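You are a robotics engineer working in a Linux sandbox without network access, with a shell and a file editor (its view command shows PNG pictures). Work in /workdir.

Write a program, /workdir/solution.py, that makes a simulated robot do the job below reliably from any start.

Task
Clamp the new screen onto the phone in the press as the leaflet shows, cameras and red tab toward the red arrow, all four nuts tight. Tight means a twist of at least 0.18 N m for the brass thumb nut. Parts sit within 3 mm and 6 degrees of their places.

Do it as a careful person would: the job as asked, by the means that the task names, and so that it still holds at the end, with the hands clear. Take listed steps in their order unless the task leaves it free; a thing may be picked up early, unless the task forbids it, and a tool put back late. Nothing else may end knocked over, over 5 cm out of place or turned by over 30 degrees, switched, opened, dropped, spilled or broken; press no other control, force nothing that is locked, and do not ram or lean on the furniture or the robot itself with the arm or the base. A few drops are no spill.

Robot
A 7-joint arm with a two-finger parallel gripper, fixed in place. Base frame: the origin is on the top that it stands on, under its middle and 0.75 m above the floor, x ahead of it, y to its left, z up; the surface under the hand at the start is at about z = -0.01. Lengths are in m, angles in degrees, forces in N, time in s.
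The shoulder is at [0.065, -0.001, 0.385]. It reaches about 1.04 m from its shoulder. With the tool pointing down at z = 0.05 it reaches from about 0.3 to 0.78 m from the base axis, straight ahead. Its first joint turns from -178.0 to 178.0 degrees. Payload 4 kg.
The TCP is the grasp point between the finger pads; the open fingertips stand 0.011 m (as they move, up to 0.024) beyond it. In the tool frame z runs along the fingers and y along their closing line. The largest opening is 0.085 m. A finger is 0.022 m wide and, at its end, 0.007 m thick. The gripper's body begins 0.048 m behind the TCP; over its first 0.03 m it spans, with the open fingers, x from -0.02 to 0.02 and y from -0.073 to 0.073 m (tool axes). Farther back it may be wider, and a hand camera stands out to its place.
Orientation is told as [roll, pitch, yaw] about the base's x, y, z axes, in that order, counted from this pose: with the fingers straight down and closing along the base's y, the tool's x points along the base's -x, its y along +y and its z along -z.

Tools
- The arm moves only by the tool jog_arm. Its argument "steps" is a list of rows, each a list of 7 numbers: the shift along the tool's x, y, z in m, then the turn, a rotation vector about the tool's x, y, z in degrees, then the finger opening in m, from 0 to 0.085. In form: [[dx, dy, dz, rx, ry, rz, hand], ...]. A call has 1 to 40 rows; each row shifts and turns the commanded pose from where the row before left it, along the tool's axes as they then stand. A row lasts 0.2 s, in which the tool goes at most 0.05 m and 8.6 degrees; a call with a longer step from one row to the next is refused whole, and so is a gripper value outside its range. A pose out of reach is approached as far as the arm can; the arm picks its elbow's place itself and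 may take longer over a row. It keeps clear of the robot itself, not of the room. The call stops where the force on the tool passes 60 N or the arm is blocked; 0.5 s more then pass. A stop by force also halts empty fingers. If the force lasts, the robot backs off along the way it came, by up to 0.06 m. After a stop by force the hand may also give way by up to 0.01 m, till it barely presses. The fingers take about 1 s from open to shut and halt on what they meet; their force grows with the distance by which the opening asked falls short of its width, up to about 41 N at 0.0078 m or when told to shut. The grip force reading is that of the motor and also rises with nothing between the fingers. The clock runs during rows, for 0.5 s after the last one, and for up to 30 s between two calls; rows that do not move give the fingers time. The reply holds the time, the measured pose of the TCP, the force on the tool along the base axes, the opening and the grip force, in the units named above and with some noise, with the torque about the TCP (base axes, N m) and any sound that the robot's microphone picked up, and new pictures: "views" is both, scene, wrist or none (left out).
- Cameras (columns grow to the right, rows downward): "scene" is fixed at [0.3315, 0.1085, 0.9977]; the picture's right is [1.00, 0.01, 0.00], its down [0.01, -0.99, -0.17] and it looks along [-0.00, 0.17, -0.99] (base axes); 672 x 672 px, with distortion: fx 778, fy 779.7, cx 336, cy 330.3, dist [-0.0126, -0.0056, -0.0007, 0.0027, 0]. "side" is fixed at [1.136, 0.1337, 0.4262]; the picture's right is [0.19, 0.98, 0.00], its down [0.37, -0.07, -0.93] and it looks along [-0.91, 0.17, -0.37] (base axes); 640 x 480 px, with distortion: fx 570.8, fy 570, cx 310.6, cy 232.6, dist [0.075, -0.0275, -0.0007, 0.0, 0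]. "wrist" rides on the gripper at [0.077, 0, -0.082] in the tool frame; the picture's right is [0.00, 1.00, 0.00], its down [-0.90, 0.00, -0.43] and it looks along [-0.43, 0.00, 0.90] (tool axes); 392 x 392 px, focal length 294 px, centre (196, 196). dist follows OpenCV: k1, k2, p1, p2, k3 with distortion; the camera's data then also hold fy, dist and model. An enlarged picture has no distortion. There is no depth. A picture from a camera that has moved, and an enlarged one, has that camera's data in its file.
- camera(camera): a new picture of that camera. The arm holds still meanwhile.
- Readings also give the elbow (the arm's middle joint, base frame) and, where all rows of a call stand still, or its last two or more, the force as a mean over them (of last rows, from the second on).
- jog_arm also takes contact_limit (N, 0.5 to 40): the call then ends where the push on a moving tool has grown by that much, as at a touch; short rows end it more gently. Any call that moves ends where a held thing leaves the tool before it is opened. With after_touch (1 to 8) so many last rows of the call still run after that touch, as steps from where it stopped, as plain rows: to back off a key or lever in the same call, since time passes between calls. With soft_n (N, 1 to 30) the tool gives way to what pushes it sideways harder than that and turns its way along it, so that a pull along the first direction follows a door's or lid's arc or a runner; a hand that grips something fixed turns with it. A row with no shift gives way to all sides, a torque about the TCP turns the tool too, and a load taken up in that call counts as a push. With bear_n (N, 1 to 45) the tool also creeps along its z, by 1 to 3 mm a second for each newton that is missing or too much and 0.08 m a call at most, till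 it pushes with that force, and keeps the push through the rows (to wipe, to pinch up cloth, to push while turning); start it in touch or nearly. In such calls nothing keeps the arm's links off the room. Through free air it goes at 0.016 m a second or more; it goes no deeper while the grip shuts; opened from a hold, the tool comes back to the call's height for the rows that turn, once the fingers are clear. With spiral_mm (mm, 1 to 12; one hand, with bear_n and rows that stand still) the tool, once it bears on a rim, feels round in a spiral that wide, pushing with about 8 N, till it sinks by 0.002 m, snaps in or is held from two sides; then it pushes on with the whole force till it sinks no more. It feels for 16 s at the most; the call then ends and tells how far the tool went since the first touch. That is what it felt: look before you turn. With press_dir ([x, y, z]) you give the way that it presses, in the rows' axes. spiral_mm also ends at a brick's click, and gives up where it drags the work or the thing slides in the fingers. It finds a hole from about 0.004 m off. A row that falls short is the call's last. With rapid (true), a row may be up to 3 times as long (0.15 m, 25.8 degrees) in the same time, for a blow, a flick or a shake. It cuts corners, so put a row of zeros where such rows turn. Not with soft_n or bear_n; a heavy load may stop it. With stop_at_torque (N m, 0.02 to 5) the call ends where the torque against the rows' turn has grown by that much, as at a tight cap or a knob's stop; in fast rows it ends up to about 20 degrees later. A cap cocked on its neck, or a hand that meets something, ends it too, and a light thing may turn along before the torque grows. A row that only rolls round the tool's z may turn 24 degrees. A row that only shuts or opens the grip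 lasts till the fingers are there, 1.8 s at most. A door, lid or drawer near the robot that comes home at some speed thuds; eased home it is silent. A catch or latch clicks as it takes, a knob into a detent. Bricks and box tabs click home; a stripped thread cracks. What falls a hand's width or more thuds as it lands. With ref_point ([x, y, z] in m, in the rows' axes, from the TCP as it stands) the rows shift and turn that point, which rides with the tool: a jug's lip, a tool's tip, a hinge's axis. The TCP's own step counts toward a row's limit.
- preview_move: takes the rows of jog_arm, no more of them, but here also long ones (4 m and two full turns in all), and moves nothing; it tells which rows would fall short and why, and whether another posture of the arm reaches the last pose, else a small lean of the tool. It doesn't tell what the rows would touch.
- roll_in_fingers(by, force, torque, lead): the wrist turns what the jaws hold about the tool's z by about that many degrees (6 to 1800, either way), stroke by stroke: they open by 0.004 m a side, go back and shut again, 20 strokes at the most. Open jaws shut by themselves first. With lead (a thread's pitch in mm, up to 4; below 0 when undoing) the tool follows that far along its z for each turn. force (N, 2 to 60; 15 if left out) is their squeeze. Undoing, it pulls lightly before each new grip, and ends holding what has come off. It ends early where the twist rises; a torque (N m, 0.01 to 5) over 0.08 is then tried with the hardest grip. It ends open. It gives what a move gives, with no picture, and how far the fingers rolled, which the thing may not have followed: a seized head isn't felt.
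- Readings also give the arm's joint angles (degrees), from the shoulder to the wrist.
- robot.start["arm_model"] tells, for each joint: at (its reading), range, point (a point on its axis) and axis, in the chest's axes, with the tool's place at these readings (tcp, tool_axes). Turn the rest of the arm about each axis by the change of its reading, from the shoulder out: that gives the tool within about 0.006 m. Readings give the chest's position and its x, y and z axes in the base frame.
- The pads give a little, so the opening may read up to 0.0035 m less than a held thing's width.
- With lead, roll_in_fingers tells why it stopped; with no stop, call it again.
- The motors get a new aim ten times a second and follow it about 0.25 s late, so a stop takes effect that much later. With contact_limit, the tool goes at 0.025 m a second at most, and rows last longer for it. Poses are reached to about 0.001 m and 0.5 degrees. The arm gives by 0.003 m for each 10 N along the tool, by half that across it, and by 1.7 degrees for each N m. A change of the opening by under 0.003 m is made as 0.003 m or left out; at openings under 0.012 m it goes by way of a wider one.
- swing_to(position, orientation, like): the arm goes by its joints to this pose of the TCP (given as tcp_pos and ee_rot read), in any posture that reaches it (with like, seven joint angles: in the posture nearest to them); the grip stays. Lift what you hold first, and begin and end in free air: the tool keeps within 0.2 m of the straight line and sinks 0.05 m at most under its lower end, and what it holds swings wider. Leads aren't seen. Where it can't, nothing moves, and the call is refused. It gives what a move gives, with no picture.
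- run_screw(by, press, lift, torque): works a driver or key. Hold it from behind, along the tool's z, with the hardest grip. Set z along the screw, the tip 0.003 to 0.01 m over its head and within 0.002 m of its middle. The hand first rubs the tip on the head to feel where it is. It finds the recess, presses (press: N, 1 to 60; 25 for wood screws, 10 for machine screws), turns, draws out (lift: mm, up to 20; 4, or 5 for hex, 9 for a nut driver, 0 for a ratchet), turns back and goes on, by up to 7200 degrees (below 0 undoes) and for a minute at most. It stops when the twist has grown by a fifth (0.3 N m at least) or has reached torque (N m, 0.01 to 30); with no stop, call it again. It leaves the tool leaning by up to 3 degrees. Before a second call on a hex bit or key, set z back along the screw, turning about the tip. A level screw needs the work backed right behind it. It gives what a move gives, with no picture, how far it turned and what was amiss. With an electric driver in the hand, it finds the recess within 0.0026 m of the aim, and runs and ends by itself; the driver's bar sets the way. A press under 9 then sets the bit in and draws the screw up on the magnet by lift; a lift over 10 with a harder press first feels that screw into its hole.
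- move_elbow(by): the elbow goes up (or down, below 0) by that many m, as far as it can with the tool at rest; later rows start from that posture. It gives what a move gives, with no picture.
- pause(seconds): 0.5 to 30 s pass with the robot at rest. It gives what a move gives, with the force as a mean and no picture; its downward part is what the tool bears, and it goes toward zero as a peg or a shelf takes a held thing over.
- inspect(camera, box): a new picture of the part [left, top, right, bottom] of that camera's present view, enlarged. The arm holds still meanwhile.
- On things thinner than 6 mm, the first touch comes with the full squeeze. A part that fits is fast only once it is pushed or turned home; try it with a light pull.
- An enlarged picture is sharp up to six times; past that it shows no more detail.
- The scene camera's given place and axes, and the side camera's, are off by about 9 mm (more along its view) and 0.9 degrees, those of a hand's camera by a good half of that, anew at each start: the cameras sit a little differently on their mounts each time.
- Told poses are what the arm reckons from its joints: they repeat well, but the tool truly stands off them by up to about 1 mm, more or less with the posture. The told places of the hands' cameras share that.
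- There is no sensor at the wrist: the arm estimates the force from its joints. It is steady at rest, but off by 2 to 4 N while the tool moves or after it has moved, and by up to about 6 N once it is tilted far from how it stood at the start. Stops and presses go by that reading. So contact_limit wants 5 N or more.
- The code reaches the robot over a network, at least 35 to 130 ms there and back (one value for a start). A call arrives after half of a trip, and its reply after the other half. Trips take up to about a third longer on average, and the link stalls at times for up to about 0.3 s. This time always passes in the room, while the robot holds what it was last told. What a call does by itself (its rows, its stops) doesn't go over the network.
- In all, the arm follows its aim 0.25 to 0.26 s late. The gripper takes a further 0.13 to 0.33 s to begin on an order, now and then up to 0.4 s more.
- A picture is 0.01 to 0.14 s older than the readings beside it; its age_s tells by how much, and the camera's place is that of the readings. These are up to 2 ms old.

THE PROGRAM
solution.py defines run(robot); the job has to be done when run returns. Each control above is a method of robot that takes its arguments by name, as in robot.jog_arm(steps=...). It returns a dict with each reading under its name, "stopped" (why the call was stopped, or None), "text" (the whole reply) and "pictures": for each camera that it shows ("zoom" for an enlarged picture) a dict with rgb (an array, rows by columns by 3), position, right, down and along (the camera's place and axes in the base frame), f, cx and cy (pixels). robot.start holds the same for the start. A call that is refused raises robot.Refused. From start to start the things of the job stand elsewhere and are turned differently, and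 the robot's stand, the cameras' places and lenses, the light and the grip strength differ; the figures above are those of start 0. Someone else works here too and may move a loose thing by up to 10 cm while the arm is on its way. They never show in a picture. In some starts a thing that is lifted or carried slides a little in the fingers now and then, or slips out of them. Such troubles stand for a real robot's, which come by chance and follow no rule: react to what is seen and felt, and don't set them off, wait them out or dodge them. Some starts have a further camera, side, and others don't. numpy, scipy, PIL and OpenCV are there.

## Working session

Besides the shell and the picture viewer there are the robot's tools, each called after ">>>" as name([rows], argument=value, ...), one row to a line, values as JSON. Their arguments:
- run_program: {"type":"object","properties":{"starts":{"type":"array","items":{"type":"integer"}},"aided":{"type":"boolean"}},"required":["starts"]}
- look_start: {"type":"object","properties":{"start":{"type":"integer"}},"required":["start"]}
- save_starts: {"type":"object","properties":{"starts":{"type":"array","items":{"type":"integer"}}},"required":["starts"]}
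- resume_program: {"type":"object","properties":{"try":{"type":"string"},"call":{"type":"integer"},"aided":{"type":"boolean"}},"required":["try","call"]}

Start 0 reads:
clock: 0.0
tcp_pos: [0.0975, 0.4488, 0.3639]
ee_rot: [-0.1, 0.0, 0.1]
wrist_force: [0.0, 0.0, 0.0]
ft_torque: [0.0, 0.0, 0.0]
width: 0.0852
gripper_force: 0.0
joint angles: [82.2, 21.6, -4.1, 87.6, 1.6, 70.9, 93.5]
elbow: [0.0861, 0.1521, 0.776]
chest position: [0.0, -0.0001, 0.3848]
chest axes: [[1.0, 0.0004, 0.0], [-0.0004, 1.0, 0.0], [0.0, 0.0, 1.0]]
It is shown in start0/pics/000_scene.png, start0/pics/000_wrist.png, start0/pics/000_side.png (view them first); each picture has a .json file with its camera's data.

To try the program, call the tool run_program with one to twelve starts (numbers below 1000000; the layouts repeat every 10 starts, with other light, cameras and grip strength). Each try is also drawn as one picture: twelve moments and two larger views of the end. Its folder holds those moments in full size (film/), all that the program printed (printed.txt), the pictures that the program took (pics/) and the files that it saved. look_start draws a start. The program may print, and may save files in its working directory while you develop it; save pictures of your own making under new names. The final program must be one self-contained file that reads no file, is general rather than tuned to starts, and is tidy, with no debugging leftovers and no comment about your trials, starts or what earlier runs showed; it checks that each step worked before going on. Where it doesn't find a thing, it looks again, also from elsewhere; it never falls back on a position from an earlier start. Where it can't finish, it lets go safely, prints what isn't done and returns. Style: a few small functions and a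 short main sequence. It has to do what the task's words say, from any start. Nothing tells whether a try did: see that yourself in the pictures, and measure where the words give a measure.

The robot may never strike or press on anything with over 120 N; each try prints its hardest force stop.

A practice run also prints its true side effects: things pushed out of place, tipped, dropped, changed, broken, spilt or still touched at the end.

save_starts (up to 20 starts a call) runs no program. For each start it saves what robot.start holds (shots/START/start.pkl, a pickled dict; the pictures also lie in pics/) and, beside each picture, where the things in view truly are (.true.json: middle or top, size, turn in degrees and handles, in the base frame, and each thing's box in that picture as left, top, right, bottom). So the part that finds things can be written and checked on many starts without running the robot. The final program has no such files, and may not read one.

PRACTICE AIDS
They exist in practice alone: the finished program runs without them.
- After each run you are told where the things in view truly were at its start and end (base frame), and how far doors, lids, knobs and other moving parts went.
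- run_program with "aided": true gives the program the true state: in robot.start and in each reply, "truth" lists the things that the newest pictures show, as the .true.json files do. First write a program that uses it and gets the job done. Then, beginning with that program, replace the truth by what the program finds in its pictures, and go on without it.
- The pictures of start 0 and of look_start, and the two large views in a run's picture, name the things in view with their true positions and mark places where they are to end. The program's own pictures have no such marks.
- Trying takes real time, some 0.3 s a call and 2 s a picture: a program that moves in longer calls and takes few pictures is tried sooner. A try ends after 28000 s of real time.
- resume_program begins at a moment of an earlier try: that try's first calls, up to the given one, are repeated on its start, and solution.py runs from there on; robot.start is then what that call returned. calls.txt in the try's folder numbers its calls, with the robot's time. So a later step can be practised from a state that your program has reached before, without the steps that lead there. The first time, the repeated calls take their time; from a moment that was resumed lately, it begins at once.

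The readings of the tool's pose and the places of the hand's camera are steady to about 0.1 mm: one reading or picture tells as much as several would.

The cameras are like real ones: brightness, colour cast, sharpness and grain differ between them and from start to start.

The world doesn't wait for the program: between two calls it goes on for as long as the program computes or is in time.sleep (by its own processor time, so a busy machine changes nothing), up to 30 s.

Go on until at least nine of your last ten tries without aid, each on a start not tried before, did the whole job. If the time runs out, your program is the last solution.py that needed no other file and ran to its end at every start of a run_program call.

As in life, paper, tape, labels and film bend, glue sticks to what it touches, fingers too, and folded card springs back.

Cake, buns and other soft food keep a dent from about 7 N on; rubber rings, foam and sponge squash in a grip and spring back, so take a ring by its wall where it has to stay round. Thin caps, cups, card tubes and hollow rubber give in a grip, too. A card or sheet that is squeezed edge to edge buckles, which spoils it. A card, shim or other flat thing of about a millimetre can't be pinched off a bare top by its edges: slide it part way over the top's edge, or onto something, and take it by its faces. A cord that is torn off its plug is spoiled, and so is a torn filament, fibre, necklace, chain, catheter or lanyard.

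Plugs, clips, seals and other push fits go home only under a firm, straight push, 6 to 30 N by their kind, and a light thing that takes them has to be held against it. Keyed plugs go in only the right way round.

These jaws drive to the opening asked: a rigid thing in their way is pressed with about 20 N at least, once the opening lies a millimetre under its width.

```bash
cd /workdir; ls -laR . | head -50; for f in start0/pics/*.json; do echo $f; cat $f; echo; done; nproc; free -g
```

```text
.:
total 16
drwxr-xr-x  4 agent agent 4096 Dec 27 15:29 .
drwxr-xr-x 22 root  root  4096 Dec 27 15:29 ..
drwxr-xr-x  2 agent agent 4096 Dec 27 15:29 pics
drwxr-xr-x  3 agent agent 4096 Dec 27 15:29 start0

./pics:
total 8
drwxr-xr-x 2 agent agent 4096 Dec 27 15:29 .
drwxr-xr-x 4 agent agent 4096 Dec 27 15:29 ..

./start0:
total 12
drwxr-xr-x 3 agent agent 4096 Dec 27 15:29 .
drwxr-xr-x 4 agent agent 4096 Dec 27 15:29 ..
drwxr-xr-x 2 agent agent 4096 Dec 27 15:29 pics

./start0/pics:
total 1336
drwxr-xr-x 2 agent agent   4096 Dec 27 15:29 .
drwxr-xr-x 3 agent agent   4096 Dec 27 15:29 ..
-rw-r--r-- 1 agent agent    276 Jan  1  1970 000_scene.json
-rw-r--r-- 1 agent agent 631320 Jan  1  1970 000_scene.png
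-rw-r--r-- 1 agent agent    271 Jan  1  1970 000_side.json
-rw-r--r-- 1 agent agent 449463 Jan  1  1970 000_side.png
-rw-r--r-- 1 agent agent    193 Jan  1  1970 000_wrist.json
-rw-r--r-- 1 agent agent 258937 Jan  1  1970 000_wrist.png
start0/pics/000_scene.json
{"position": [0.3315, 0.1085, 0.9977], "right": [0.9999, 0.014, 0.0], "down": [0.0138, -0.9857, -0.1677], "along": [-0.0024, 0.1677, -0.9858], "f": 778.0, "cx": 336.0, "cy": 330.3, "fy": 779.7, "dist": [-0.0126, -0.0056, -0.0007, 0.0027, 0], "model": "radial", "age_s": 0.099}
start0/pics/000_side.json
{"position": [1.136, 0.1337, 0.4262], "right": [0.1862, 0.9825, 0.0], "down": [0.3676, -0.0696, -0.9274], "along": [-0.9112, 0.1726, -0.3741], "f": 570.8, "cx": 310.6, "cy": 232.6, "fy": 570.0, "dist": [0.075, -0.0275, -0.0007, 0.0, 0], "model": "radial", "age_s": 0.077}
start0/pics/000_wrist.json
{"position": [0.0205, 0.4495, 0.4453], "right": [-0.0017, 1.0, -0.0], "down": [0.9029, 0.0015, 0.4297], "along": [0.4297, 0.0007, -0.9029], "f": 293.5, "cx": 196.0, "cy": 196.0, "age_s": 0.028}
2
               total        used        free      shared  buff/cache   available
Mem:               3           0           3           0           0           3
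Swap:              0           0           0
```

View /workdir/start0/pics/000_scene.png

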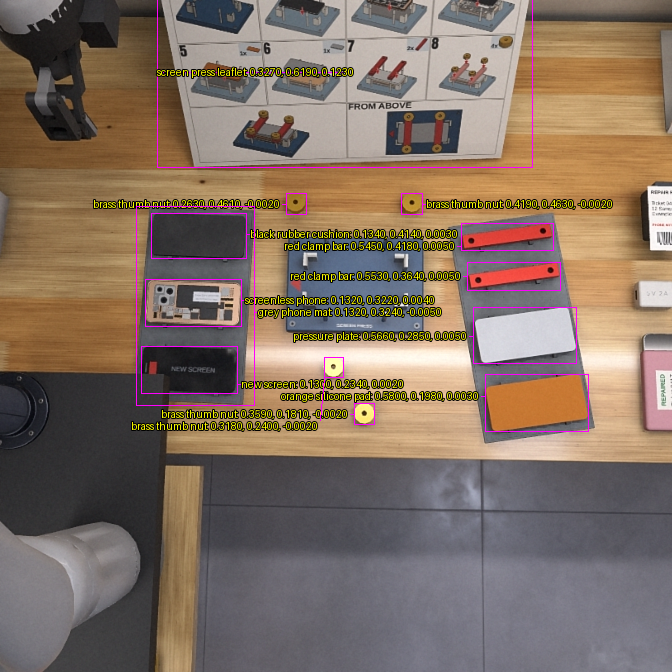

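View /workdir/start0/pics/000_wrist.png

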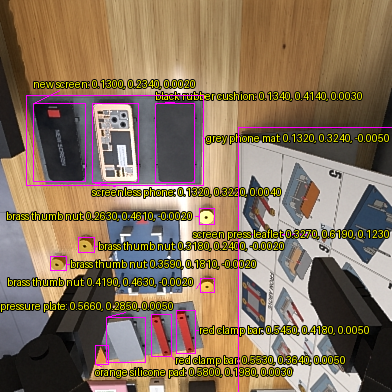

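View /workdir/start0/pics/000_side.png

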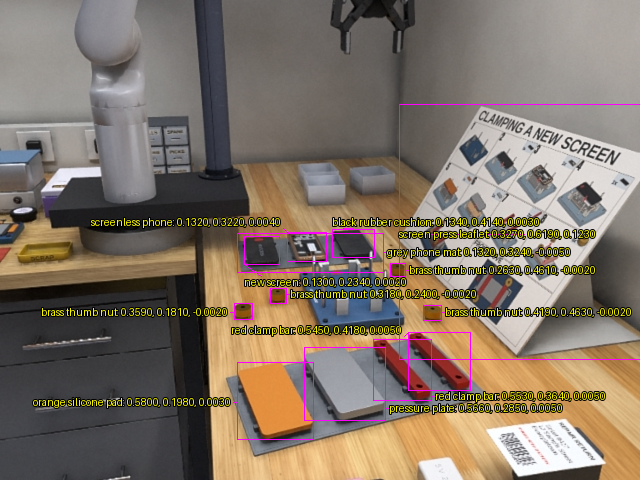

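>>> save_starts(starts=[0,1,2,3,4,5,6,7,8,9,10,11,12,13,14,15,16,17,18,19])

```text
shots/0: start.pkl, pics/000_scene.true.json, pics/000_wrist.true.json, pics/000_side.true.json
shots/1: start.pkl, pics/000_scene.true.json, pics/000_wrist.true.json, pics/000_side.true.json
shots/2: start.pkl, pics/000_scene.true.json, pics/000_wrist.true.json, pics/000_side.true.json
shots/3: start.pkl, pics/000_scene.true.json, pics/000_wrist.true.json, pics/000_side.true.json
shots/4: start.pkl, pics/000_scene.true.json, pics/000_wrist.true.json, pics/000_side.true.json
shots/5: start.pkl, pics/000_scene.true.json, pics/000_wrist.true.json, pics/000_side.true.json
shots/6: start.pkl, pics/000_scene.true.json, pics/000_wrist.true.json, pics/000_side.true.json
shots/7: start.pkl, pics/000_scene.true.json, pics/000_wrist.true.json, pics/000_side.true.json
shots/8: start.pkl, pics/000_scene.true.json, pics/000_wrist.true.json, pics/000_side.true.json
shots/9: start.pkl, pics/000_scene.true.json, pics/000_wrist.true.json, pics/000_side.true.json
shots/10: start.pkl, pics/000_scene.true.json, pics/000_wrist.true.json, pics/000_side.true.json
shots/11: start.pkl, pics/000_scene.true.json, pics/000_wrist.true.json, pics/000_side.true.json
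shots/12: start.pkl, pics/000_scene.true.json, pics/000_wrist.true.json, pics/000_side.true.json
shots/13: start.pkl, pics/000_scene.true.json, pics/000_wrist.true.json, pics/000_side.true.json
shots/14: start.pkl, pics/000_scene.true.json, pics/000_wrist.true.json, pics/000_side.true.json
shots/15: start.pkl, pics/000_scene.true.json, pics/000_wrist.true.json, pics/000_side.true.json
shots/16: start.pkl, pics/000_scene.true.json, pics/000_wrist.true.json, pics/000_side.true.json
shots/17: start.pkl, pics/000_scene.true.json, pics/000_wrist.true.json, pics/000_side.true.json
shots/18: start.pkl, pics/000_scene.true.json, pics/000_wrist.true.json, pics/000_side.true.json
shots/19: start.pkl, pics/000_scene.true.json, pics/000_wrist.true.json, pics/000_side.true.json
```

```bash
cd /workdir; ls -R shots/0; cat shots/0/pics/000_scene.true.json; echo; python3 -c "
import pickle,pprint
s=pickle.load(open('shots/0/start.pkl','rb'))
for k,v in s.items():
    if k=='pictures':
        for c,p in v.items(): print(c,{a:(b.shape if a=='rgb' else b) for a,b in p.items()})
    else: print(k, v)
"; python3 -c "
import cv2,scipy,numpy,sys;print(cv2.__version__,scipy.__version__,numpy.__version__,sys.version)"; pip list 2>/dev/null
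```

```text
shots/0:
pics
start.pkl

shots/0/pics:
000_scene.json
000_scene.png
000_scene.true.json
000_side.json
000_side.png
000_side.true.json
000_wrist.json
000_wrist.png
000_wrist.true.json
{"time_s": 0.0, "things": [{"name": "black rubber cushion", "centre": [0.134, 0.414, 0.003], "size": [0.124, 0.058, 0.005], "yaw": -1.0, "tilt": 0, "foot_top_z": [0.0, 0.005], "box": [151, 213, 246, 258]}, {"name": "screenless phone", "centre": [0.132, 0.322, 0.004], "size": [0.124, 0.058, 0.007], "yaw": -1.0, "tilt": 0, "foot_top_z": [0.0, 0.007], "box": [145, 279, 241, 326]}, {"name": "new screen", "centre": [0.13, 0.234, 0.002], "size": [0.124, 0.058, 0.003], "yaw": -1.0, "tilt": 0, "foot_top_z": [0.0, 0.003], "box": [141, 346, 237, 393]}, {"name": "orange silicone pad", "centre": [0.58, 0.198, 0.003], "size": [0.124, 0.058, 0.006], "yaw": 9.0, "tilt": 0, "foot_top_z": [0.0, 0.006], "box": [485, 374, 588, 431]}, {"name": "pressure plate", "centre": [0.566, 0.285, 0.005], "size": [0.124, 0.058, 0.01], "yaw": 9.0, "tilt": 0, "foot_top_z": [0.0, 0.01], "box": [473, 307, 576, 363]}, {"name": "red clamp bar", "centre": [0.553, 0.364, 0.005], "size": [0.118, 0.018, 0.01], "yaw": 9.0, "tilt": 0, "foot_top_z": [0.0, 0.01], "box": [467, 262, 560, 290]}, {"name": "red clamp bar", "centre": [0.545, 0.418, 0.005], "size": [0.118, 0.018, 0.01], "yaw": 9.0, "tilt": 0, "foot_top_z": [0.0, 0.01], "box": [461, 223, 553, 250]}, {"name": "brass thumb nut", "centre": [0.263, 0.461, -0.002], "size": [0.026, 0.026, 0.016], "yaw": 42.0, "tilt": 0, "foot_top_z": [-0.01, 0.006], "box": [286, 193, 306, 214]}, {"name": "brass thumb nut", "centre": [0.419, 0.463, -0.002], "size": [0.026, 0.026, 0.016], "yaw": -123.0, "tilt": 0, "foot_top_z": [-0.01, 0.006], "box": [401, 193, 422, 214]}, {"name": "brass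 thumb nut", "centre": [0.359, 0.181, -0.002], "size": [0.026, 0.026, 0.016], "yaw": -174.0, "tilt": 0, "foot_top_z": [-0.01, 0.006], "box": [354, 403, 374, 424]}, {"name": "brass thumb nut", "centre": [0.318, 0.24, -0.002], "size": [0.026, 0.026, 0.016], "yaw": -26.0, "tilt": 0, "foot_top_z": [-0.01, 0.006], "box": [324, 357, 343, 377]}, {"name": "grey phone mat", "centre": [0.132, 0.324, -0.005], "size": [0.144, 0.264, 0.01], "yaw": -1.0, "tilt": 0, "foot_top_z": [-0.01, 0.0], "box": [136, 206, 254, 405]}, {"name": "screen press leaflet", "centre": [0.327, 0.619, 0.123], "size": [0.42, 0.193, 0.265], "yaw": 2.0, "tilt": 0, "foot_top_z": [-0.01, 0.255], "box": [157, -17, 532, 167]}]}
stopped None
text clock: 0.0
tcp_pos: [0.0975, 0.4488, 0.3639]
ee_rot: [-0.1, 0.0, 0.1]
wrist_force: [0.0, 0.0, 0.0]
ft_torque: [0.0, 0.0, 0.0]
width: 0.0852
gripper_force: 0.0
joint angles: [82.2, 21.6, -4.1, 87.6, 1.6, 70.9, 93.5]
elbow: [0.0861, 0.1521, 0.776]
chest position: [0.0, -0.0001, 0.3848]
chest axes: [[1.0, 0.0004, 0.0], [-0.0004, 1.0, 0.0], [0.0, 0.0, 1.0]]
clock 0.0
tcp_pos [0.0975, 0.4488, 0.3639]
ee_rot [-0.1, 0.0, 0.1]
wrist_force [0.0, 0.0, 0.0]
ft_torque [0.0, 0.0, 0.0]
width 0.0852
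gripper_force 0.0
joint angles [82.2, 21.6, -4.1, 87.6, 1.6, 70.9, 93.5]
elbow [0.0861, 0.1521, 0.776]
chest position [0.0, -0.0001, 0.3848]
chest axes [[1.0, 0.0004, 0.0], [-0.0004, 1.0, 0.0], [0.0, 0.0, 1.0]]
scene {'position': array([0.3315, 0.1085, 0.9977]), 'right': array([0.9999, 0.014 , 0.    ]), 'down': array([ 0.0138, -0.9857, -0.1677]), 'along': array([-0.0024,  0.1677, -0.9858]), 'f': 778.0, 'cx': 336.0, 'cy': 330.3, 'fy': 779.7, 'dist': array([-0.0126, -0.0056, -0.0007,  0.0027,  0.    ]), 'model': 'radial', 'age_s': 0.099, 'rgb': (672, 672, 3)}
wrist {'position': array([0.0205, 0.4495, 0.4453]), 'right': array([-0.0017,  1.    , -0.    ]), 'down': array([0.9029, 0.0015, 0.4297]), 'along': array([ 4.297e-01,  7.000e-04, -9.029e-01]), 'f': 293.5, 'cx': 196.0, 'cy': 196.0, 'age_s': 0.028, 'rgb': (392, 392, 3)}
side {'position': array([1.136 , 0.1337, 0.4262]), 'right': array([0.1862, 0.9825, 0.    ]), 'down': array([ 0.3676, -0.0696, -0.9274]), 'along': array([-0.9112,  0.1726, -0.3741]), 'f': 570.8, 'cx': 310.6, 'cy': 232.6, 'fy': 570.0, 'dist': array([ 0.075 , -0.0275, -0.0007,  0.    ,  0.    ]), 'model': 'radial', 'age_s': 0.077, 'rgb': (480, 640, 3)}
arm_model {'at': [82.16, 21.6, -4.11, 87.57, 1.6, 70.94, 93.53], 'range': [[-175.0, 175.0], [-126.0, 126.0], [-175.0, 175.0], [2.0, 145.0], [-175.0, 175.0], [-117.0, 117.0], [-175.0, 175.0]], 'point': [[0.06, 0.0, -0.1283], [0.0653, -0.0007, 0.0], [0.0822, 0.0751, 0.1956], [0.0864, 0.1523, 0.3914], [0.0921, 0.3493, 0.3233], [0.098, 0.4492, 0.2887], [0.0978, 0.4491, 0.1212]], 'axis': [[0.0, 0.0, 1.0], [-0.9907, 0.1364, 0.0], [-0.0502, -0.3647, -0.9298], [-0.9972, 0.07, 0.0264], [-0.0576, -0.9431, 0.3274], [-0.9981, 0.061, 0.0], [0.0001, 0.0009, 1.0]], 'slides': [False, False, False, False, False, False, False],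 'tcp': [0.0978, 0.449, -0.0208], 'tool_axes': [[-1.0, -0.0006, 0.0001], [-0.0006, 1.0, -0.0009], [-0.0001, -0.0009, -1.0]]}
4.12.0 1.16.1 2.3.5 3.13.15 (main, Aug  5 2026, 12:25:43) [GCC 15.3.0]
```

```bash
cd /workdir; mkdir -p v; python3 -c "
import pickle,numpy as np
from PIL import Image
for n,rng in enumerate([range(0,6),range(6,12)]):
    ims=[pickle.load(open(f'shots/{i}/start.pkl','rb'))['pictures']['scene']['rgb'] for i in rng]
    print([i.shape for i in ims])
    Image.fromarray(np.vstack([np.hstack(ims[:3]),np.hstack(ims[3:])])).save(f'v/scenes{n}.png')
"
```

```text
[(672, 672, 3), (672, 672, 3), (672, 672, 3), (672, 672, 3), (672, 672, 3), (672, 672, 3)]
[(672, 672, 3), (672, 672, 3), (672, 672, 3), (672, 672, 3), (672, 672, 3), (672, 672, 3)]
```

View /workdir/v/scenes0.png

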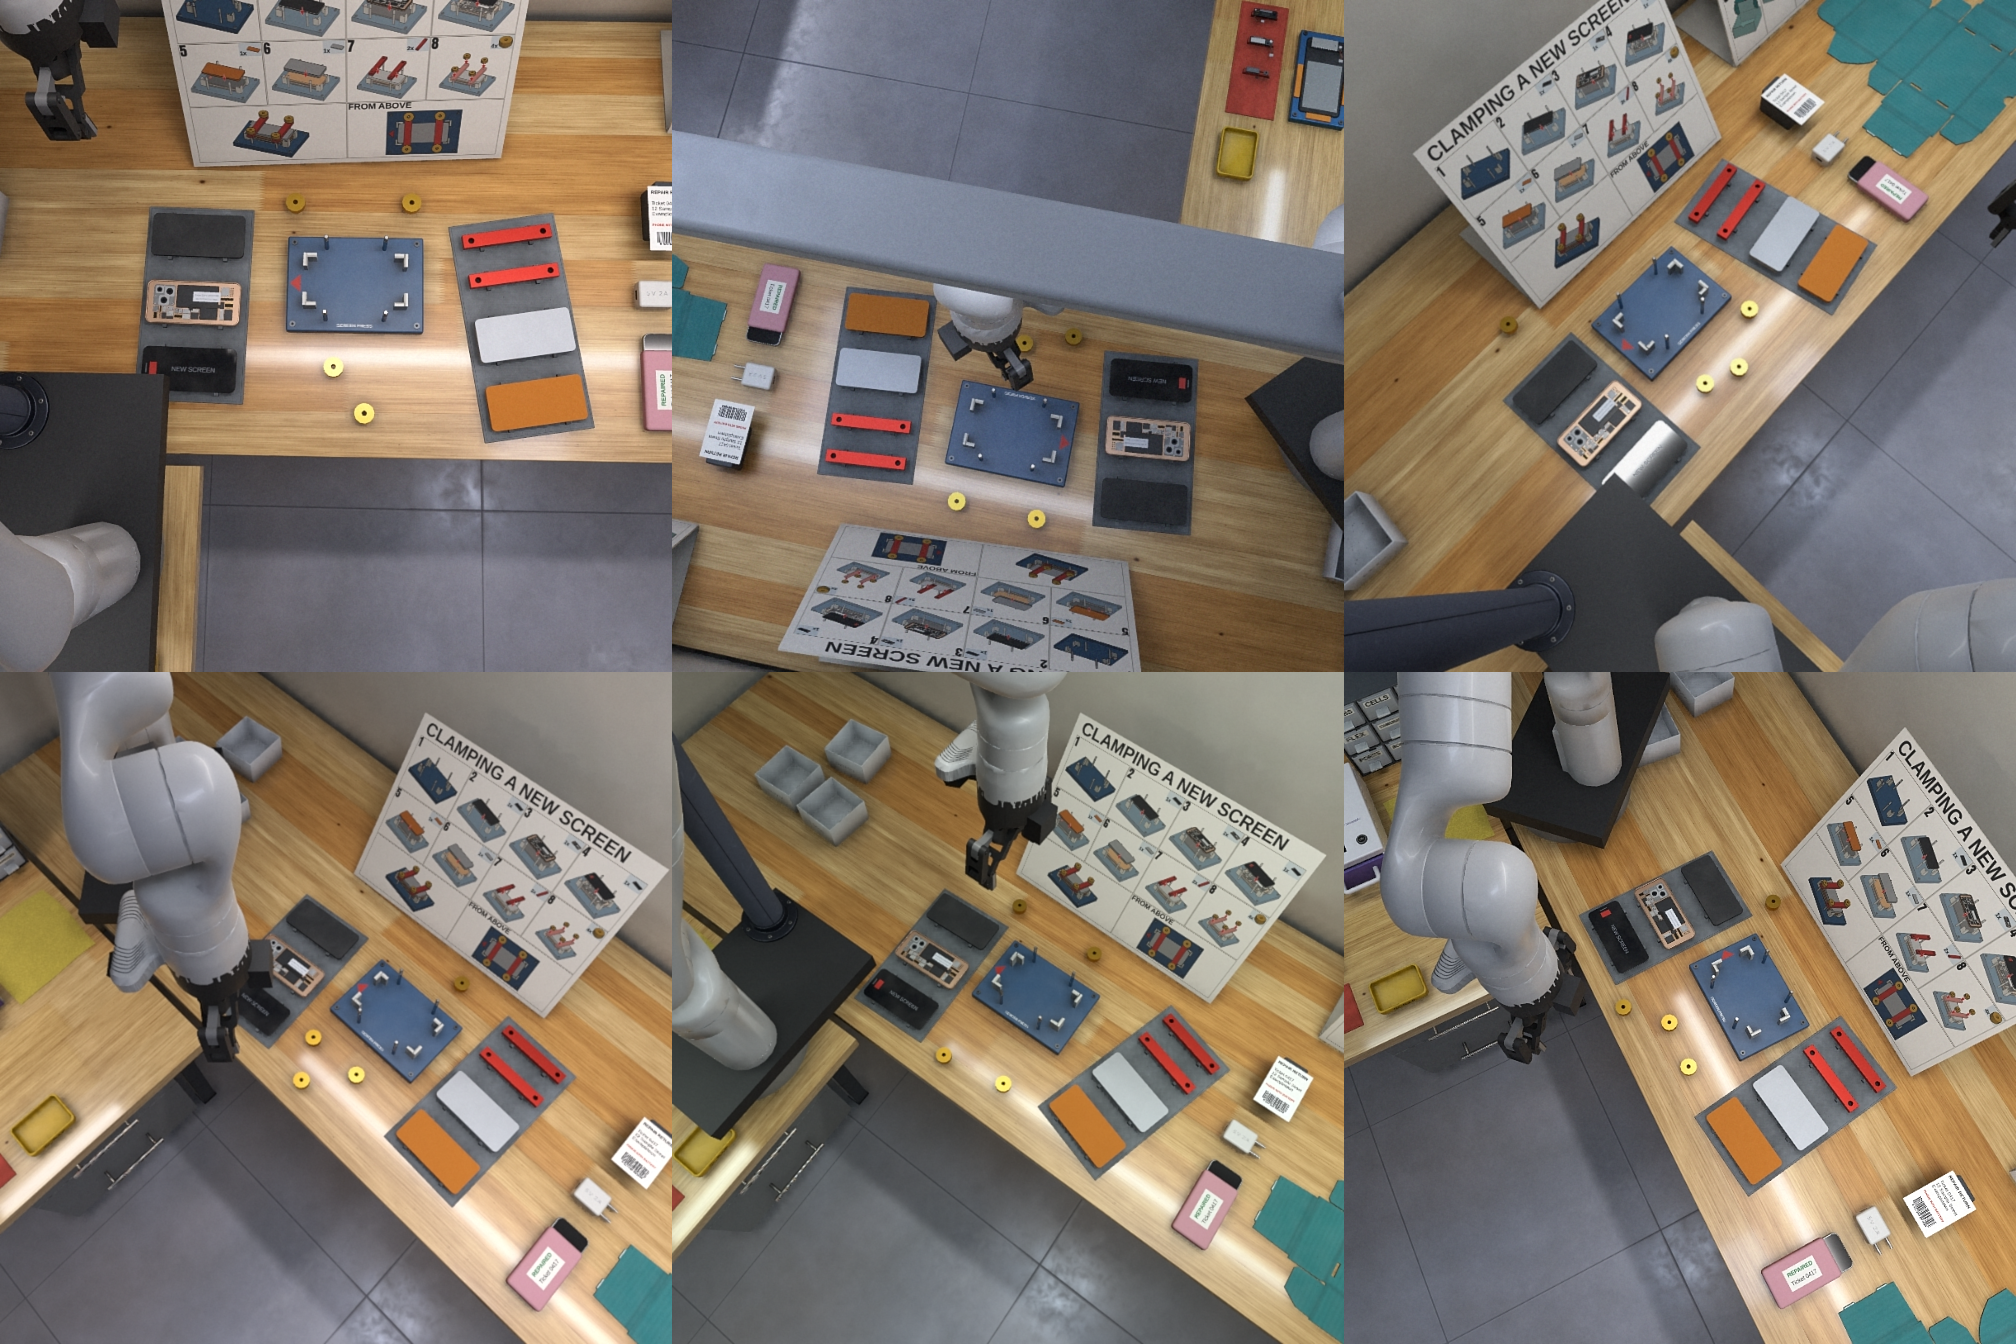

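View /workdir/v/scenes1.png

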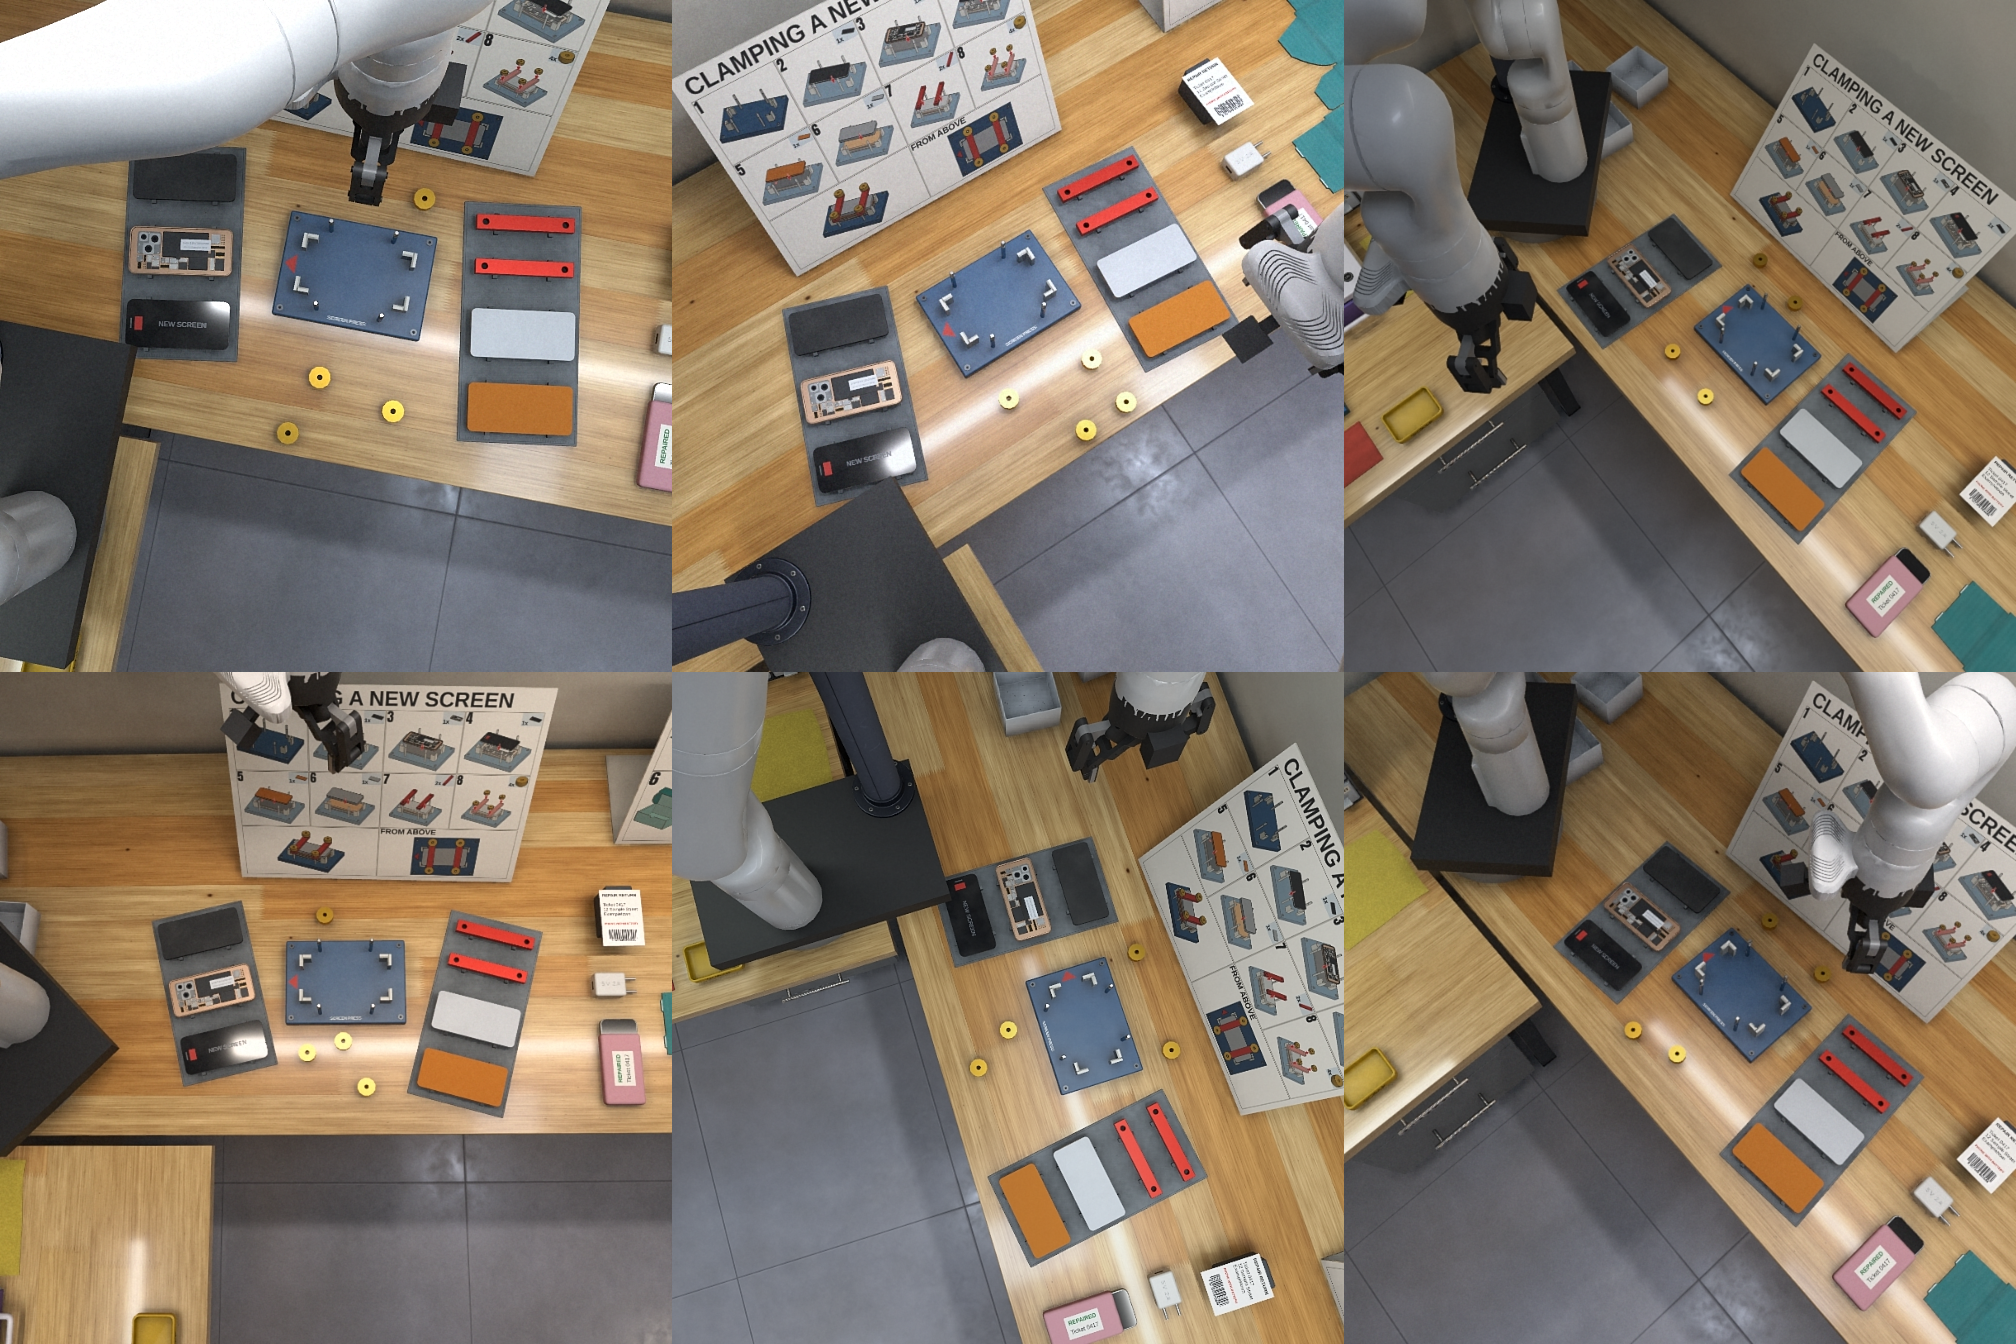

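```bash
cd /workdir; python3 -c "
import pickle,json,numpy as np
for i in range(20):
    s=pickle.load(open(f'shots/{i}/start.pkl','rb'))
    print('==',i,s['tcp_pos'],s['ee_rot'],s['joint angles'],s['chest position'],s['chest axes'][0], list(s['pictures']))
    p=s['pictures']['scene']; print('   scene',p['position'],p['along'],p['f'], 'wrist',s['pictures']['wrist']['f'], s['pictures']['wrist']['rgb'].shape, s['pictures']['wrist'].get('dist'), 'side', s['pictures']['side']['position'])
    if i<11:
      t=json.load(open(f'shots/{i}/pics/000_scene.true.json'))
      print('   ', '; '.join(f\"{x['name'].split()[-1]} {x['centre']} {x['yaw']:.0f}\" for x in t['things']))
"
```

```text
== 0 [0.0975, 0.4488, 0.3639] [-0.1, 0.0, 0.1] [82.2, 21.6, -4.1, 87.6, 1.6, 70.9, 93.5] [0.0, -0.0001, 0.3848] [1.0, 0.0004, 0.0] ['scene', 'wrist', 'side']
   scene [0.3315 0.1085 0.9977] [-0.0024  0.1677 -0.9858] 778.0 wrist 293.5 (392, 392, 3) None side [1.136  0.1337 0.4262]
    cushion [0.134, 0.414, 0.003] -1; phone [0.132, 0.322, 0.004] -1; screen [0.13, 0.234, 0.002] -1; pad [0.58, 0.198, 0.003] 9; plate [0.566, 0.285, 0.005] 9; bar [0.553, 0.364, 0.005] 9; bar [0.545, 0.418, 0.005] 9; nut [0.263, 0.461, -0.002] 42; nut [0.419, 0.463, -0.002] -123; nut [0.359, 0.181, -0.002] -174; nut [0.318, 0.24, -0.002] -26; mat [0.132, 0.324, -0.005] -1; leaflet [0.327, 0.619, 0.123] 2
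== 1 [0.4055, -0.3538, 0.3045] [0.0, 0.0, 0.0] [-42.3, 30.0, 5.6, 85.5, -3.2, 64.7, -131.5] [0.0002, -0.0001, 0.3848] [1.0, -0.0002, 0.0] ['scene', 'wrist', 'side']
   scene [ 0.5219 -0.1381  1.3444] [-0.1366 -0.1984 -0.9706] 898.6 wrist 293.5 (392, 392, 3) None side [ 0.5091 -1.4655  0.6186]
    cushion [0.317, -0.09, 0.013] -39; phone [0.259, -0.161, 0.014] -39; screen [0.203, -0.229, 0.012] -39; pad [0.48, -0.536, 0.013] -40; plate [0.537, -0.469, 0.015] -40; bar [0.588, -0.408, 0.015] -40; bar [0.623, -0.366, 0.015] -40; nut [0.33, -0.383, 0.008] 164; nut [0.262, -0.35, 0.008] 159; nut [0.462, -0.157, 0.008] 95; nut [0.544, -0.242, 0.008] 113; mat [0.547, -0.457, 0.005] -40; leaflet [0.607, -0.099, 0.133] -41; mat [0.26, -0.16, 0.005] -39
== 2 [0.5442, 0.0047, 0.3471] [0.0, -0.1, 0.0] [-35.1, 43.0, -68.3, 81.5, 39.8, 81.8, 146.9] [0.0002, 0.0001, 0.3846] [1.0, 0.0, 0.0] ['scene', 'wrist', 'side']
   scene [0.0951 0.0628 0.956 ] [ 0.2477  0.2284 -0.9415] 677.4 wrist 293.5 (392, 392, 3) None side [1.1654 0.1238 0.4249]
    cushion [0.158, 0.39, 0.003] 1; phone [0.16, 0.298, 0.004] 1; screen [0.161, 0.21, 0.002] 1; pad [0.582, 0.208, 0.003] 9; plate [0.568, 0.295, 0.005] 9; bar [0.556, 0.374, 0.005] 9; bar [0.548, 0.427, 0.005] 9; nut [0.172, 0.506, -0.002] 42; nut [0.304, 0.225, -0.002] -69; nut [0.436, 0.253, -0.002] 76; nut [0.356, 0.205, -0.002] -60
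== 3 [0.207, -0.3954, 0.3483] [0.0, 0.0, 0.0] [-66.2, 18.4, 4.7, 95.3, -1.6, 66.4, -108.6] [0.0, 0.0001, 0.3848] [1.0, -0.0002, 0.0] ['scene', 'wrist', 'side']
   scene [ 0.3201 -0.6538  0.9565] [ 0.008   0.3908 -0.9204] 625.0 wrist 293.5 (392, 392, 3) None side [-0.4233 -0.3296  0.4936]
    cushion [0.301, -0.111, 0.013] -40; phone [0.242, -0.181, 0.014] -40; screen [0.185, -0.248, 0.012] -40; pad [0.473, -0.494, 0.013] -48; plate [0.538, -0.434, 0.015] -48; bar [0.597, -0.38, 0.015] -48; bar [0.637, -0.344, 0.015] -48; nut [0.286, -0.311, 0.008] 119; nut [0.534, -0.219, 0.008] -75; nut [0.354, -0.374, 0.008] 108; nut [0.267, -0.382, 0.008] -99; mat [0.243, -0.179, 0.005] -40
== 4 [0.2623, 0.3787, 0.2962] [0.1, 0.0, 0.0] [55.5, 23.2, -8.5, 99.1, 4.0, 57.9, 114.5] [-0.0, -0.0001, 0.3847] [1.0, 0.0004, 0.0] ['scene', 'wrist', 'side']
   scene [5.175e-01 8.000e-04 9.547e-01] [-0.218   0.3001 -0.9287] 607.3 wrist 293.5 (392, 392, 3) None side [ 1.4491 -0.0965  0.5016]
    cushion [0.158, 0.389, 0.003] 2; phone [0.161, 0.297, 0.004] 2; screen [0.165, 0.209, 0.002] 2; pad [0.536, 0.217, 0.003] -17; plate [0.562, 0.301, 0.005] -17; bar [0.585, 0.378, 0.005] -17; bar [0.6, 0.429, 0.005] -17; nut [0.391, 0.193, -0.002] 78; nut [0.382, 0.474, -0.002] -124; nut [0.222, 0.475, -0.002] -60; nut [0.285, 0.174, -0.002] -36; mat [0.161, 0.299, -0.005] 2; leaflet [0.386, 0.62, 0.123] -2; mat [0.566, 0.316, -0.005] -17
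== 5 [0.1965, -0.455, 0.2684] [0.0, 0.1, 0.1] [-70.2, 30.0, 4.9, 92.9, -2.8, 57.1, -103.9] [0.0001, 0.0001, 0.3849] [1.0, -0.0002, 0.0] ['scene', 'wrist', 'side']
   scene [ 0.404  -0.5852  0.9662] [-0.0913  0.2794 -0.9558] 613.7 wrist 293.5 (392, 392, 3) None side [ 0.3268 -1.1584  0.318 ]
    cushion [0.307, -0.118, 0.013] -43; phone [0.244, -0.185, 0.014] -43; screen [0.183, -0.249, 0.012] -43; pad [0.479, -0.504, 0.013] -38; plate [0.532, -0.434, 0.015] -38; bar [0.581, -0.371, 0.015] -38; bar [0.614, -0.328, 0.015] -38; nut [0.414, -0.107, 0.008] -4; nut [0.313, -0.364, 0.008] -16; nut [0.364, -0.423, 0.008] -12; nut [0.234, -0.363, 0.008] 137; mat [0.245, -0.183, 0.005] -43; dish [-0.125, -0.45, 0.018] 45; mat [0.542, -0.422, 0.005] -38
== 6 [0.3415, 0.4232, 0.3276] [-0.1, 0.0, -0.1] [58.6, 30.5, 3.9, 80.1, -2.0, 69.6, 125.4] [-0.0001, -0.0002, 0.385] [1.0, 0.0, 0.0] ['scene', 'wrist', 'side']
   scene [0.3458 0.1895 1.0198] [-0.0141  0.0785 -0.9968] 851.3 wrist 293.5 (392, 392, 3) None side [ 0.9242 -0.2927  0.4211]
    cushion [0.12, 0.431, 0.003] 9; phone [0.134, 0.34, 0.004] 9; screen [0.147, 0.253, 0.002] 9; pad [0.566, 0.229, 0.003] 8; plate [0.554, 0.316, 0.005] 8; bar [0.543, 0.396, 0.005] 8; bar [0.536, 0.449, 0.005] 8; nut [0.301, 0.151, -0.002] 125; nut [0.411, 0.457, -0.002] -74; nut [0.326, 0.222, -0.002] -63; nut [0.419, 0.199, -0.002] 46; leaflet [0.332, 0.615, 0.123] -2; mat [0.134, 0.342, -0.005] 9; mat [0.552, 0.332, -0.005] 8
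== 7 [0.4927, 0.1152, 0.3491] [0.0, 0.0, 0.0] [-16.2, 29.4, -48.3, 88.9, 22.7, 71.9, 144.5] [-0.0, -0.0, 0.3847] [1.0, 0.0, 0.0] ['scene', 'wrist', 'side']
   scene [0.1988 0.0976 0.9771] [ 0.1367  0.2212 -0.9656] 765.5 wrist 293.5 (392, 392, 3) None side [ 0.9933 -0.1234  0.4481]
    cushion [0.151, 0.435, 0.003] -19; phone [0.122, 0.348, 0.004] -19; screen [0.094, 0.264, 0.002] -19; pad [0.533, 0.204, 0.003] -5; plate [0.541, 0.292, 0.005] -5; bar [0.548, 0.371, 0.005] -5; bar [0.553, 0.425, 0.005] -5; nut [0.406, 0.22, -0.002] -88; nut [0.288, 0.233, -0.002] 153; nut [0.412, 0.15, -0.002] -64; nut [0.349, 0.148, -0.002] 5; mat [0.542, 0.308, -0.005] -5; phone [0.748, 0.228, -0.001] 90
== 8 [0.1162, -0.4454, 0.3641] [-0.1, 0.0, 0.1] [-80.3, 21.1, 3.8, 88.2, -1.4, 70.7, -95.7] [0.0, 0.0001, 0.3848] [1.0, -0.0002, 0.0] ['scene', 'wrist', 'side']
   scene [ 0.3212 -0.6737  0.9398] [-0.033  0.393 -0.919] 599.9 wrist 293.5 (392, 392, 3) None side [ 0.2713 -1.4498  0.5709]
    cushion [0.277, -0.107, 0.013] -48; phone [0.209, -0.169, 0.014] -48; screen [0.144, -0.228, 0.012] -48; pad [0.464, -0.519, 0.013] -41; plate [0.523, -0.453, 0.015] -41; bar [0.576, -0.393, 0.015] -41; bar [0.611, -0.353, 0.015] -41; nut [0.281, -0.308, 0.008] -128; nut [0.423, -0.121, 0.008] 112; nut [0.484, -0.203, 0.008] 64; nut [0.34, -0.383, 0.008] -3; dish [-0.125, -0.45, 0.018] 45
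== 9 [0.5327, -0.1089, 0.341] [0.0, -0.1, 0.1] [16.5, 32.1, 48.8, 84.8, -24.6, 74.2, -145.3] [0.0002, 0.0, 0.3848] [1.0, 0.0, 0.0] ['scene', 'wrist', 'side']
   scene [ 0.2556 -0.4408  1.0132] [ 0.1427  0.1408 -0.9797] 690.9 wrist 293.5 (392, 392, 3) None side [ 0.6937 -1.4361  0.4629]
    cushion [0.319, -0.068, 0.013] -32; phone [0.27, -0.146, 0.014] -32; screen [0.224, -0.221, 0.012] -32; pad [0.439, -0.5, 0.013] -60; plate [0.515, -0.457, 0.015] -60; bar [0.584, -0.417, 0.015] -60; bar [0.631, -0.39, 0.015] -60; nut [0.473, -0.183, 0.008] 97; nut [0.305, -0.314, 0.008] 154; nut [0.354, -0.34, 0.008] 27; nut [0.33, -0.411, 0.008] -62; leaflet [0.642, -0.131, 0.133] -47; mat [0.271, -0.144, 0.005] -32
== 10 [0.1032, 0.4486, 0.3158] [0.1, 0.0, 0.0] [78.7, 24.3, -8.1, 93.1, 3.7, 62.8, 92.2] [0.0001, -0.0001, 0.3849] [1.0, 0.0, 0.0] ['scene', 'wrist', 'side']
   scene [0.4138 0.2204 1.0083] [-0.1204  0.0358 -0.9921] 676.8 wrist 293.5 (392, 392, 3) None side [1.1341 0.1225 0.427 ]
    cushion [0.134, 0.414, 0.003] -1; phone [0.132, 0.322, 0.004] -1; screen [0.13, 0.234, 0.002] -1; pad [0.58, 0.198, 0.003] 9; plate [0.566, 0.285, 0.005] 9; bar [0.554, 0.364, 0.005] 9; bar [0.545, 0.417, 0.005] 9; nut [0.263, 0.461, -0.002] 42; nut [0.419, 0.463, -0.002] -123; nut [0.359, 0.181, -0.002] -174; nut [0.318, 0.24, -0.002] -26; mat [0.132, 0.324, -0.005] -1; leaflet [0.328, 0.619, 0.123] 2; box [-0.18, 0.425, 0.015] -4
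== 11 [0.5288, -0.2887, 0.2727] [0.0, 0.0, -0.1] [-17.3, 40.3, 26.6, 76.3, -18.3, 67.6, -134.7] [0.0001, 0.0, 0.3849] [1.0, -0.0002, 0.0] ['scene', 'wrist', 'side']
   scene [ 0.352  -0.6401  0.987 ] [-0.0203  0.3431 -0.9391] 681.5 wrist 293.5 (392, 392, 3) None side [ 0.6963 -1.0955  0.4112]
== 12 [0.0741, 0.4165, 0.3358] [0.0, 0.0, 0.1] [83.4, 18.9, -6.0, 97.3, 2.1, 64.0, 90.1] [0.0002, 0.0, 0.3847] [1.0, 0.0004, 0.0] ['scene', 'wrist', 'side']
   scene [ 0.4945 -0.0253  0.9622] [-0.2166  0.3509 -0.911 ] 653.4 wrist 293.5 (392, 392, 3) None side [ 1.3736 -0.2874  0.4855]
== 13 [0.5486, -0.0979, 0.3329] [0.0, 0.0, 0.0] [18.6, 35.3, 51.7, 82.9, -27.9, 75.2, -144.9] [0.0, 0.0, 0.3849] [1.0, -0.0002, 0.0] ['scene', 'wrist', 'side']
   scene [ 0.0719 -0.261   0.9441] [ 0.3173 -0.0218 -0.9481] 629.0 wrist 293.5 (392, 392, 3) None side [ 0.6937 -1.0554  0.32  ]
== 14 [0.5163, 0.1241, 0.3228] [0.1, -0.1, 0.1] [-17.9, 37.7, -56.6, 86.9, 32.2, 72.8, 137.3] [-0.0, -0.0001, 0.3846] [1.0, 0.0, 0.0] ['scene', 'wrist', 'side']
   scene [0.11   0.084  0.9426] [ 0.2599  0.2202 -0.9402] 608.8 wrist 293.5 (392, 392, 3) None side [1.1281 0.0585 0.4524]
== 15 [0.4602, 0.0003, 0.3661] [0.1, -0.1, 0.0] [-48.7, 38.3, -82.7, 95.3, 38.4, 81.3, 141.2] [-0.0001, 0.0001, 0.3849] [1.0, -0.0002, 0.0] ['scene', 'wrist', 'side']
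   scene [ 0.1422 -0.5959  0.957 ] [ 0.2439  0.3659 -0.8981] 638.7 wrist 293.5 (392, 392, 3) None side [ 0.8    -0.9832  0.4968]
== 16 [0.4472, 0.1588, 0.3106] [0.0, 0.0, 0.0] [-8.4, 27.0, -44.1, 98.7, 20.8, 62.8, 137.7] [0.0001, 0.0001, 0.3847] [1.0, 0.0004, 0.0] ['scene', 'wrist', 'side']
   scene [0.3871 0.3111 1.0203] [-0.0595 -0.0728 -0.9956] 666.8 wrist 293.5 (392, 392, 3) None side [ 1.5729 -0.5688  0.7474]
== 17 [0.4532, 0.2985, 0.3381] [0.0, 0.0, 0.0] [26.0, 29.5, -17.7, 81.5, 9.1, 70.4, 135.3] [-0.0001, -0.0, 0.3847] [1.0, 0.0004, 0.0] ['scene', 'wrist', 'side']
   scene [0.1232 0.2736 0.9768] [ 0.2128 -0.0301 -0.9766] 741.3 wrist 293.5 (392, 392, 3) None side [ 0.8398 -0.2846  0.5097]
== 18 [0.4565, -0.0868, 0.3406] [0.0, -0.1, 0.0] [24.5, 21.3, 50.8, 100.2, -17.9, 67.0, -148.5] [-0.0, -0.0001, 0.385] [1.0, -0.0002, 0.0] ['scene', 'wrist', 'side']
   scene [ 0.3788 -0.3989  1.0026] [-0.0526  0.1022 -0.9934] 552.7 wrist 293.5 (392, 392, 3) None side [-0.4045 -0.1996  0.5137]
== 19 [0.3283, -0.4327, 0.2945] [0.0, 0.0, 0.0] [-55.9, 32.4, 3.9, 83.2, -2.3, 64.5, -119.8] [-0.0, 0.0, 0.3847] [1.0, 0.0, 0.0] ['scene', 'wrist', 'side']
   scene [ 0.4337 -0.378   1.0315] [-0.0749  0.0794 -0.994 ] 691.2 wrist 293.5 (392, 392, 3) None side [ 0.6434 -1.1076  0.3962]
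```

```bash
cd /workdir; cat > solution.py <<'EOF'
import numpy as np
from PIL import Image
def run(robot):
    print(robot.start.get('truth'))
    for n,(cam,box) in enumerate([('scene',[160,0,350,170]),('scene',[340,0,530,170]),('scene',[280,210,430,360]),('scene',[125,200,265,410]),('scene',[440,200,610,450]),('side',[290,240,420,340]),('side',[220,320,490,460]),('side',[230,215,400,290]),('side',[410,100,640,360])]):
        r=robot.inspect(camera=cam,box=box)
        p=r['pictures']['zoom']
        print({k:(v.shape if k=='rgb' else v) for k,v in p.items()}, r.get('clock'))
        print(r['text'])
EOF
```

```text
(no output)
```

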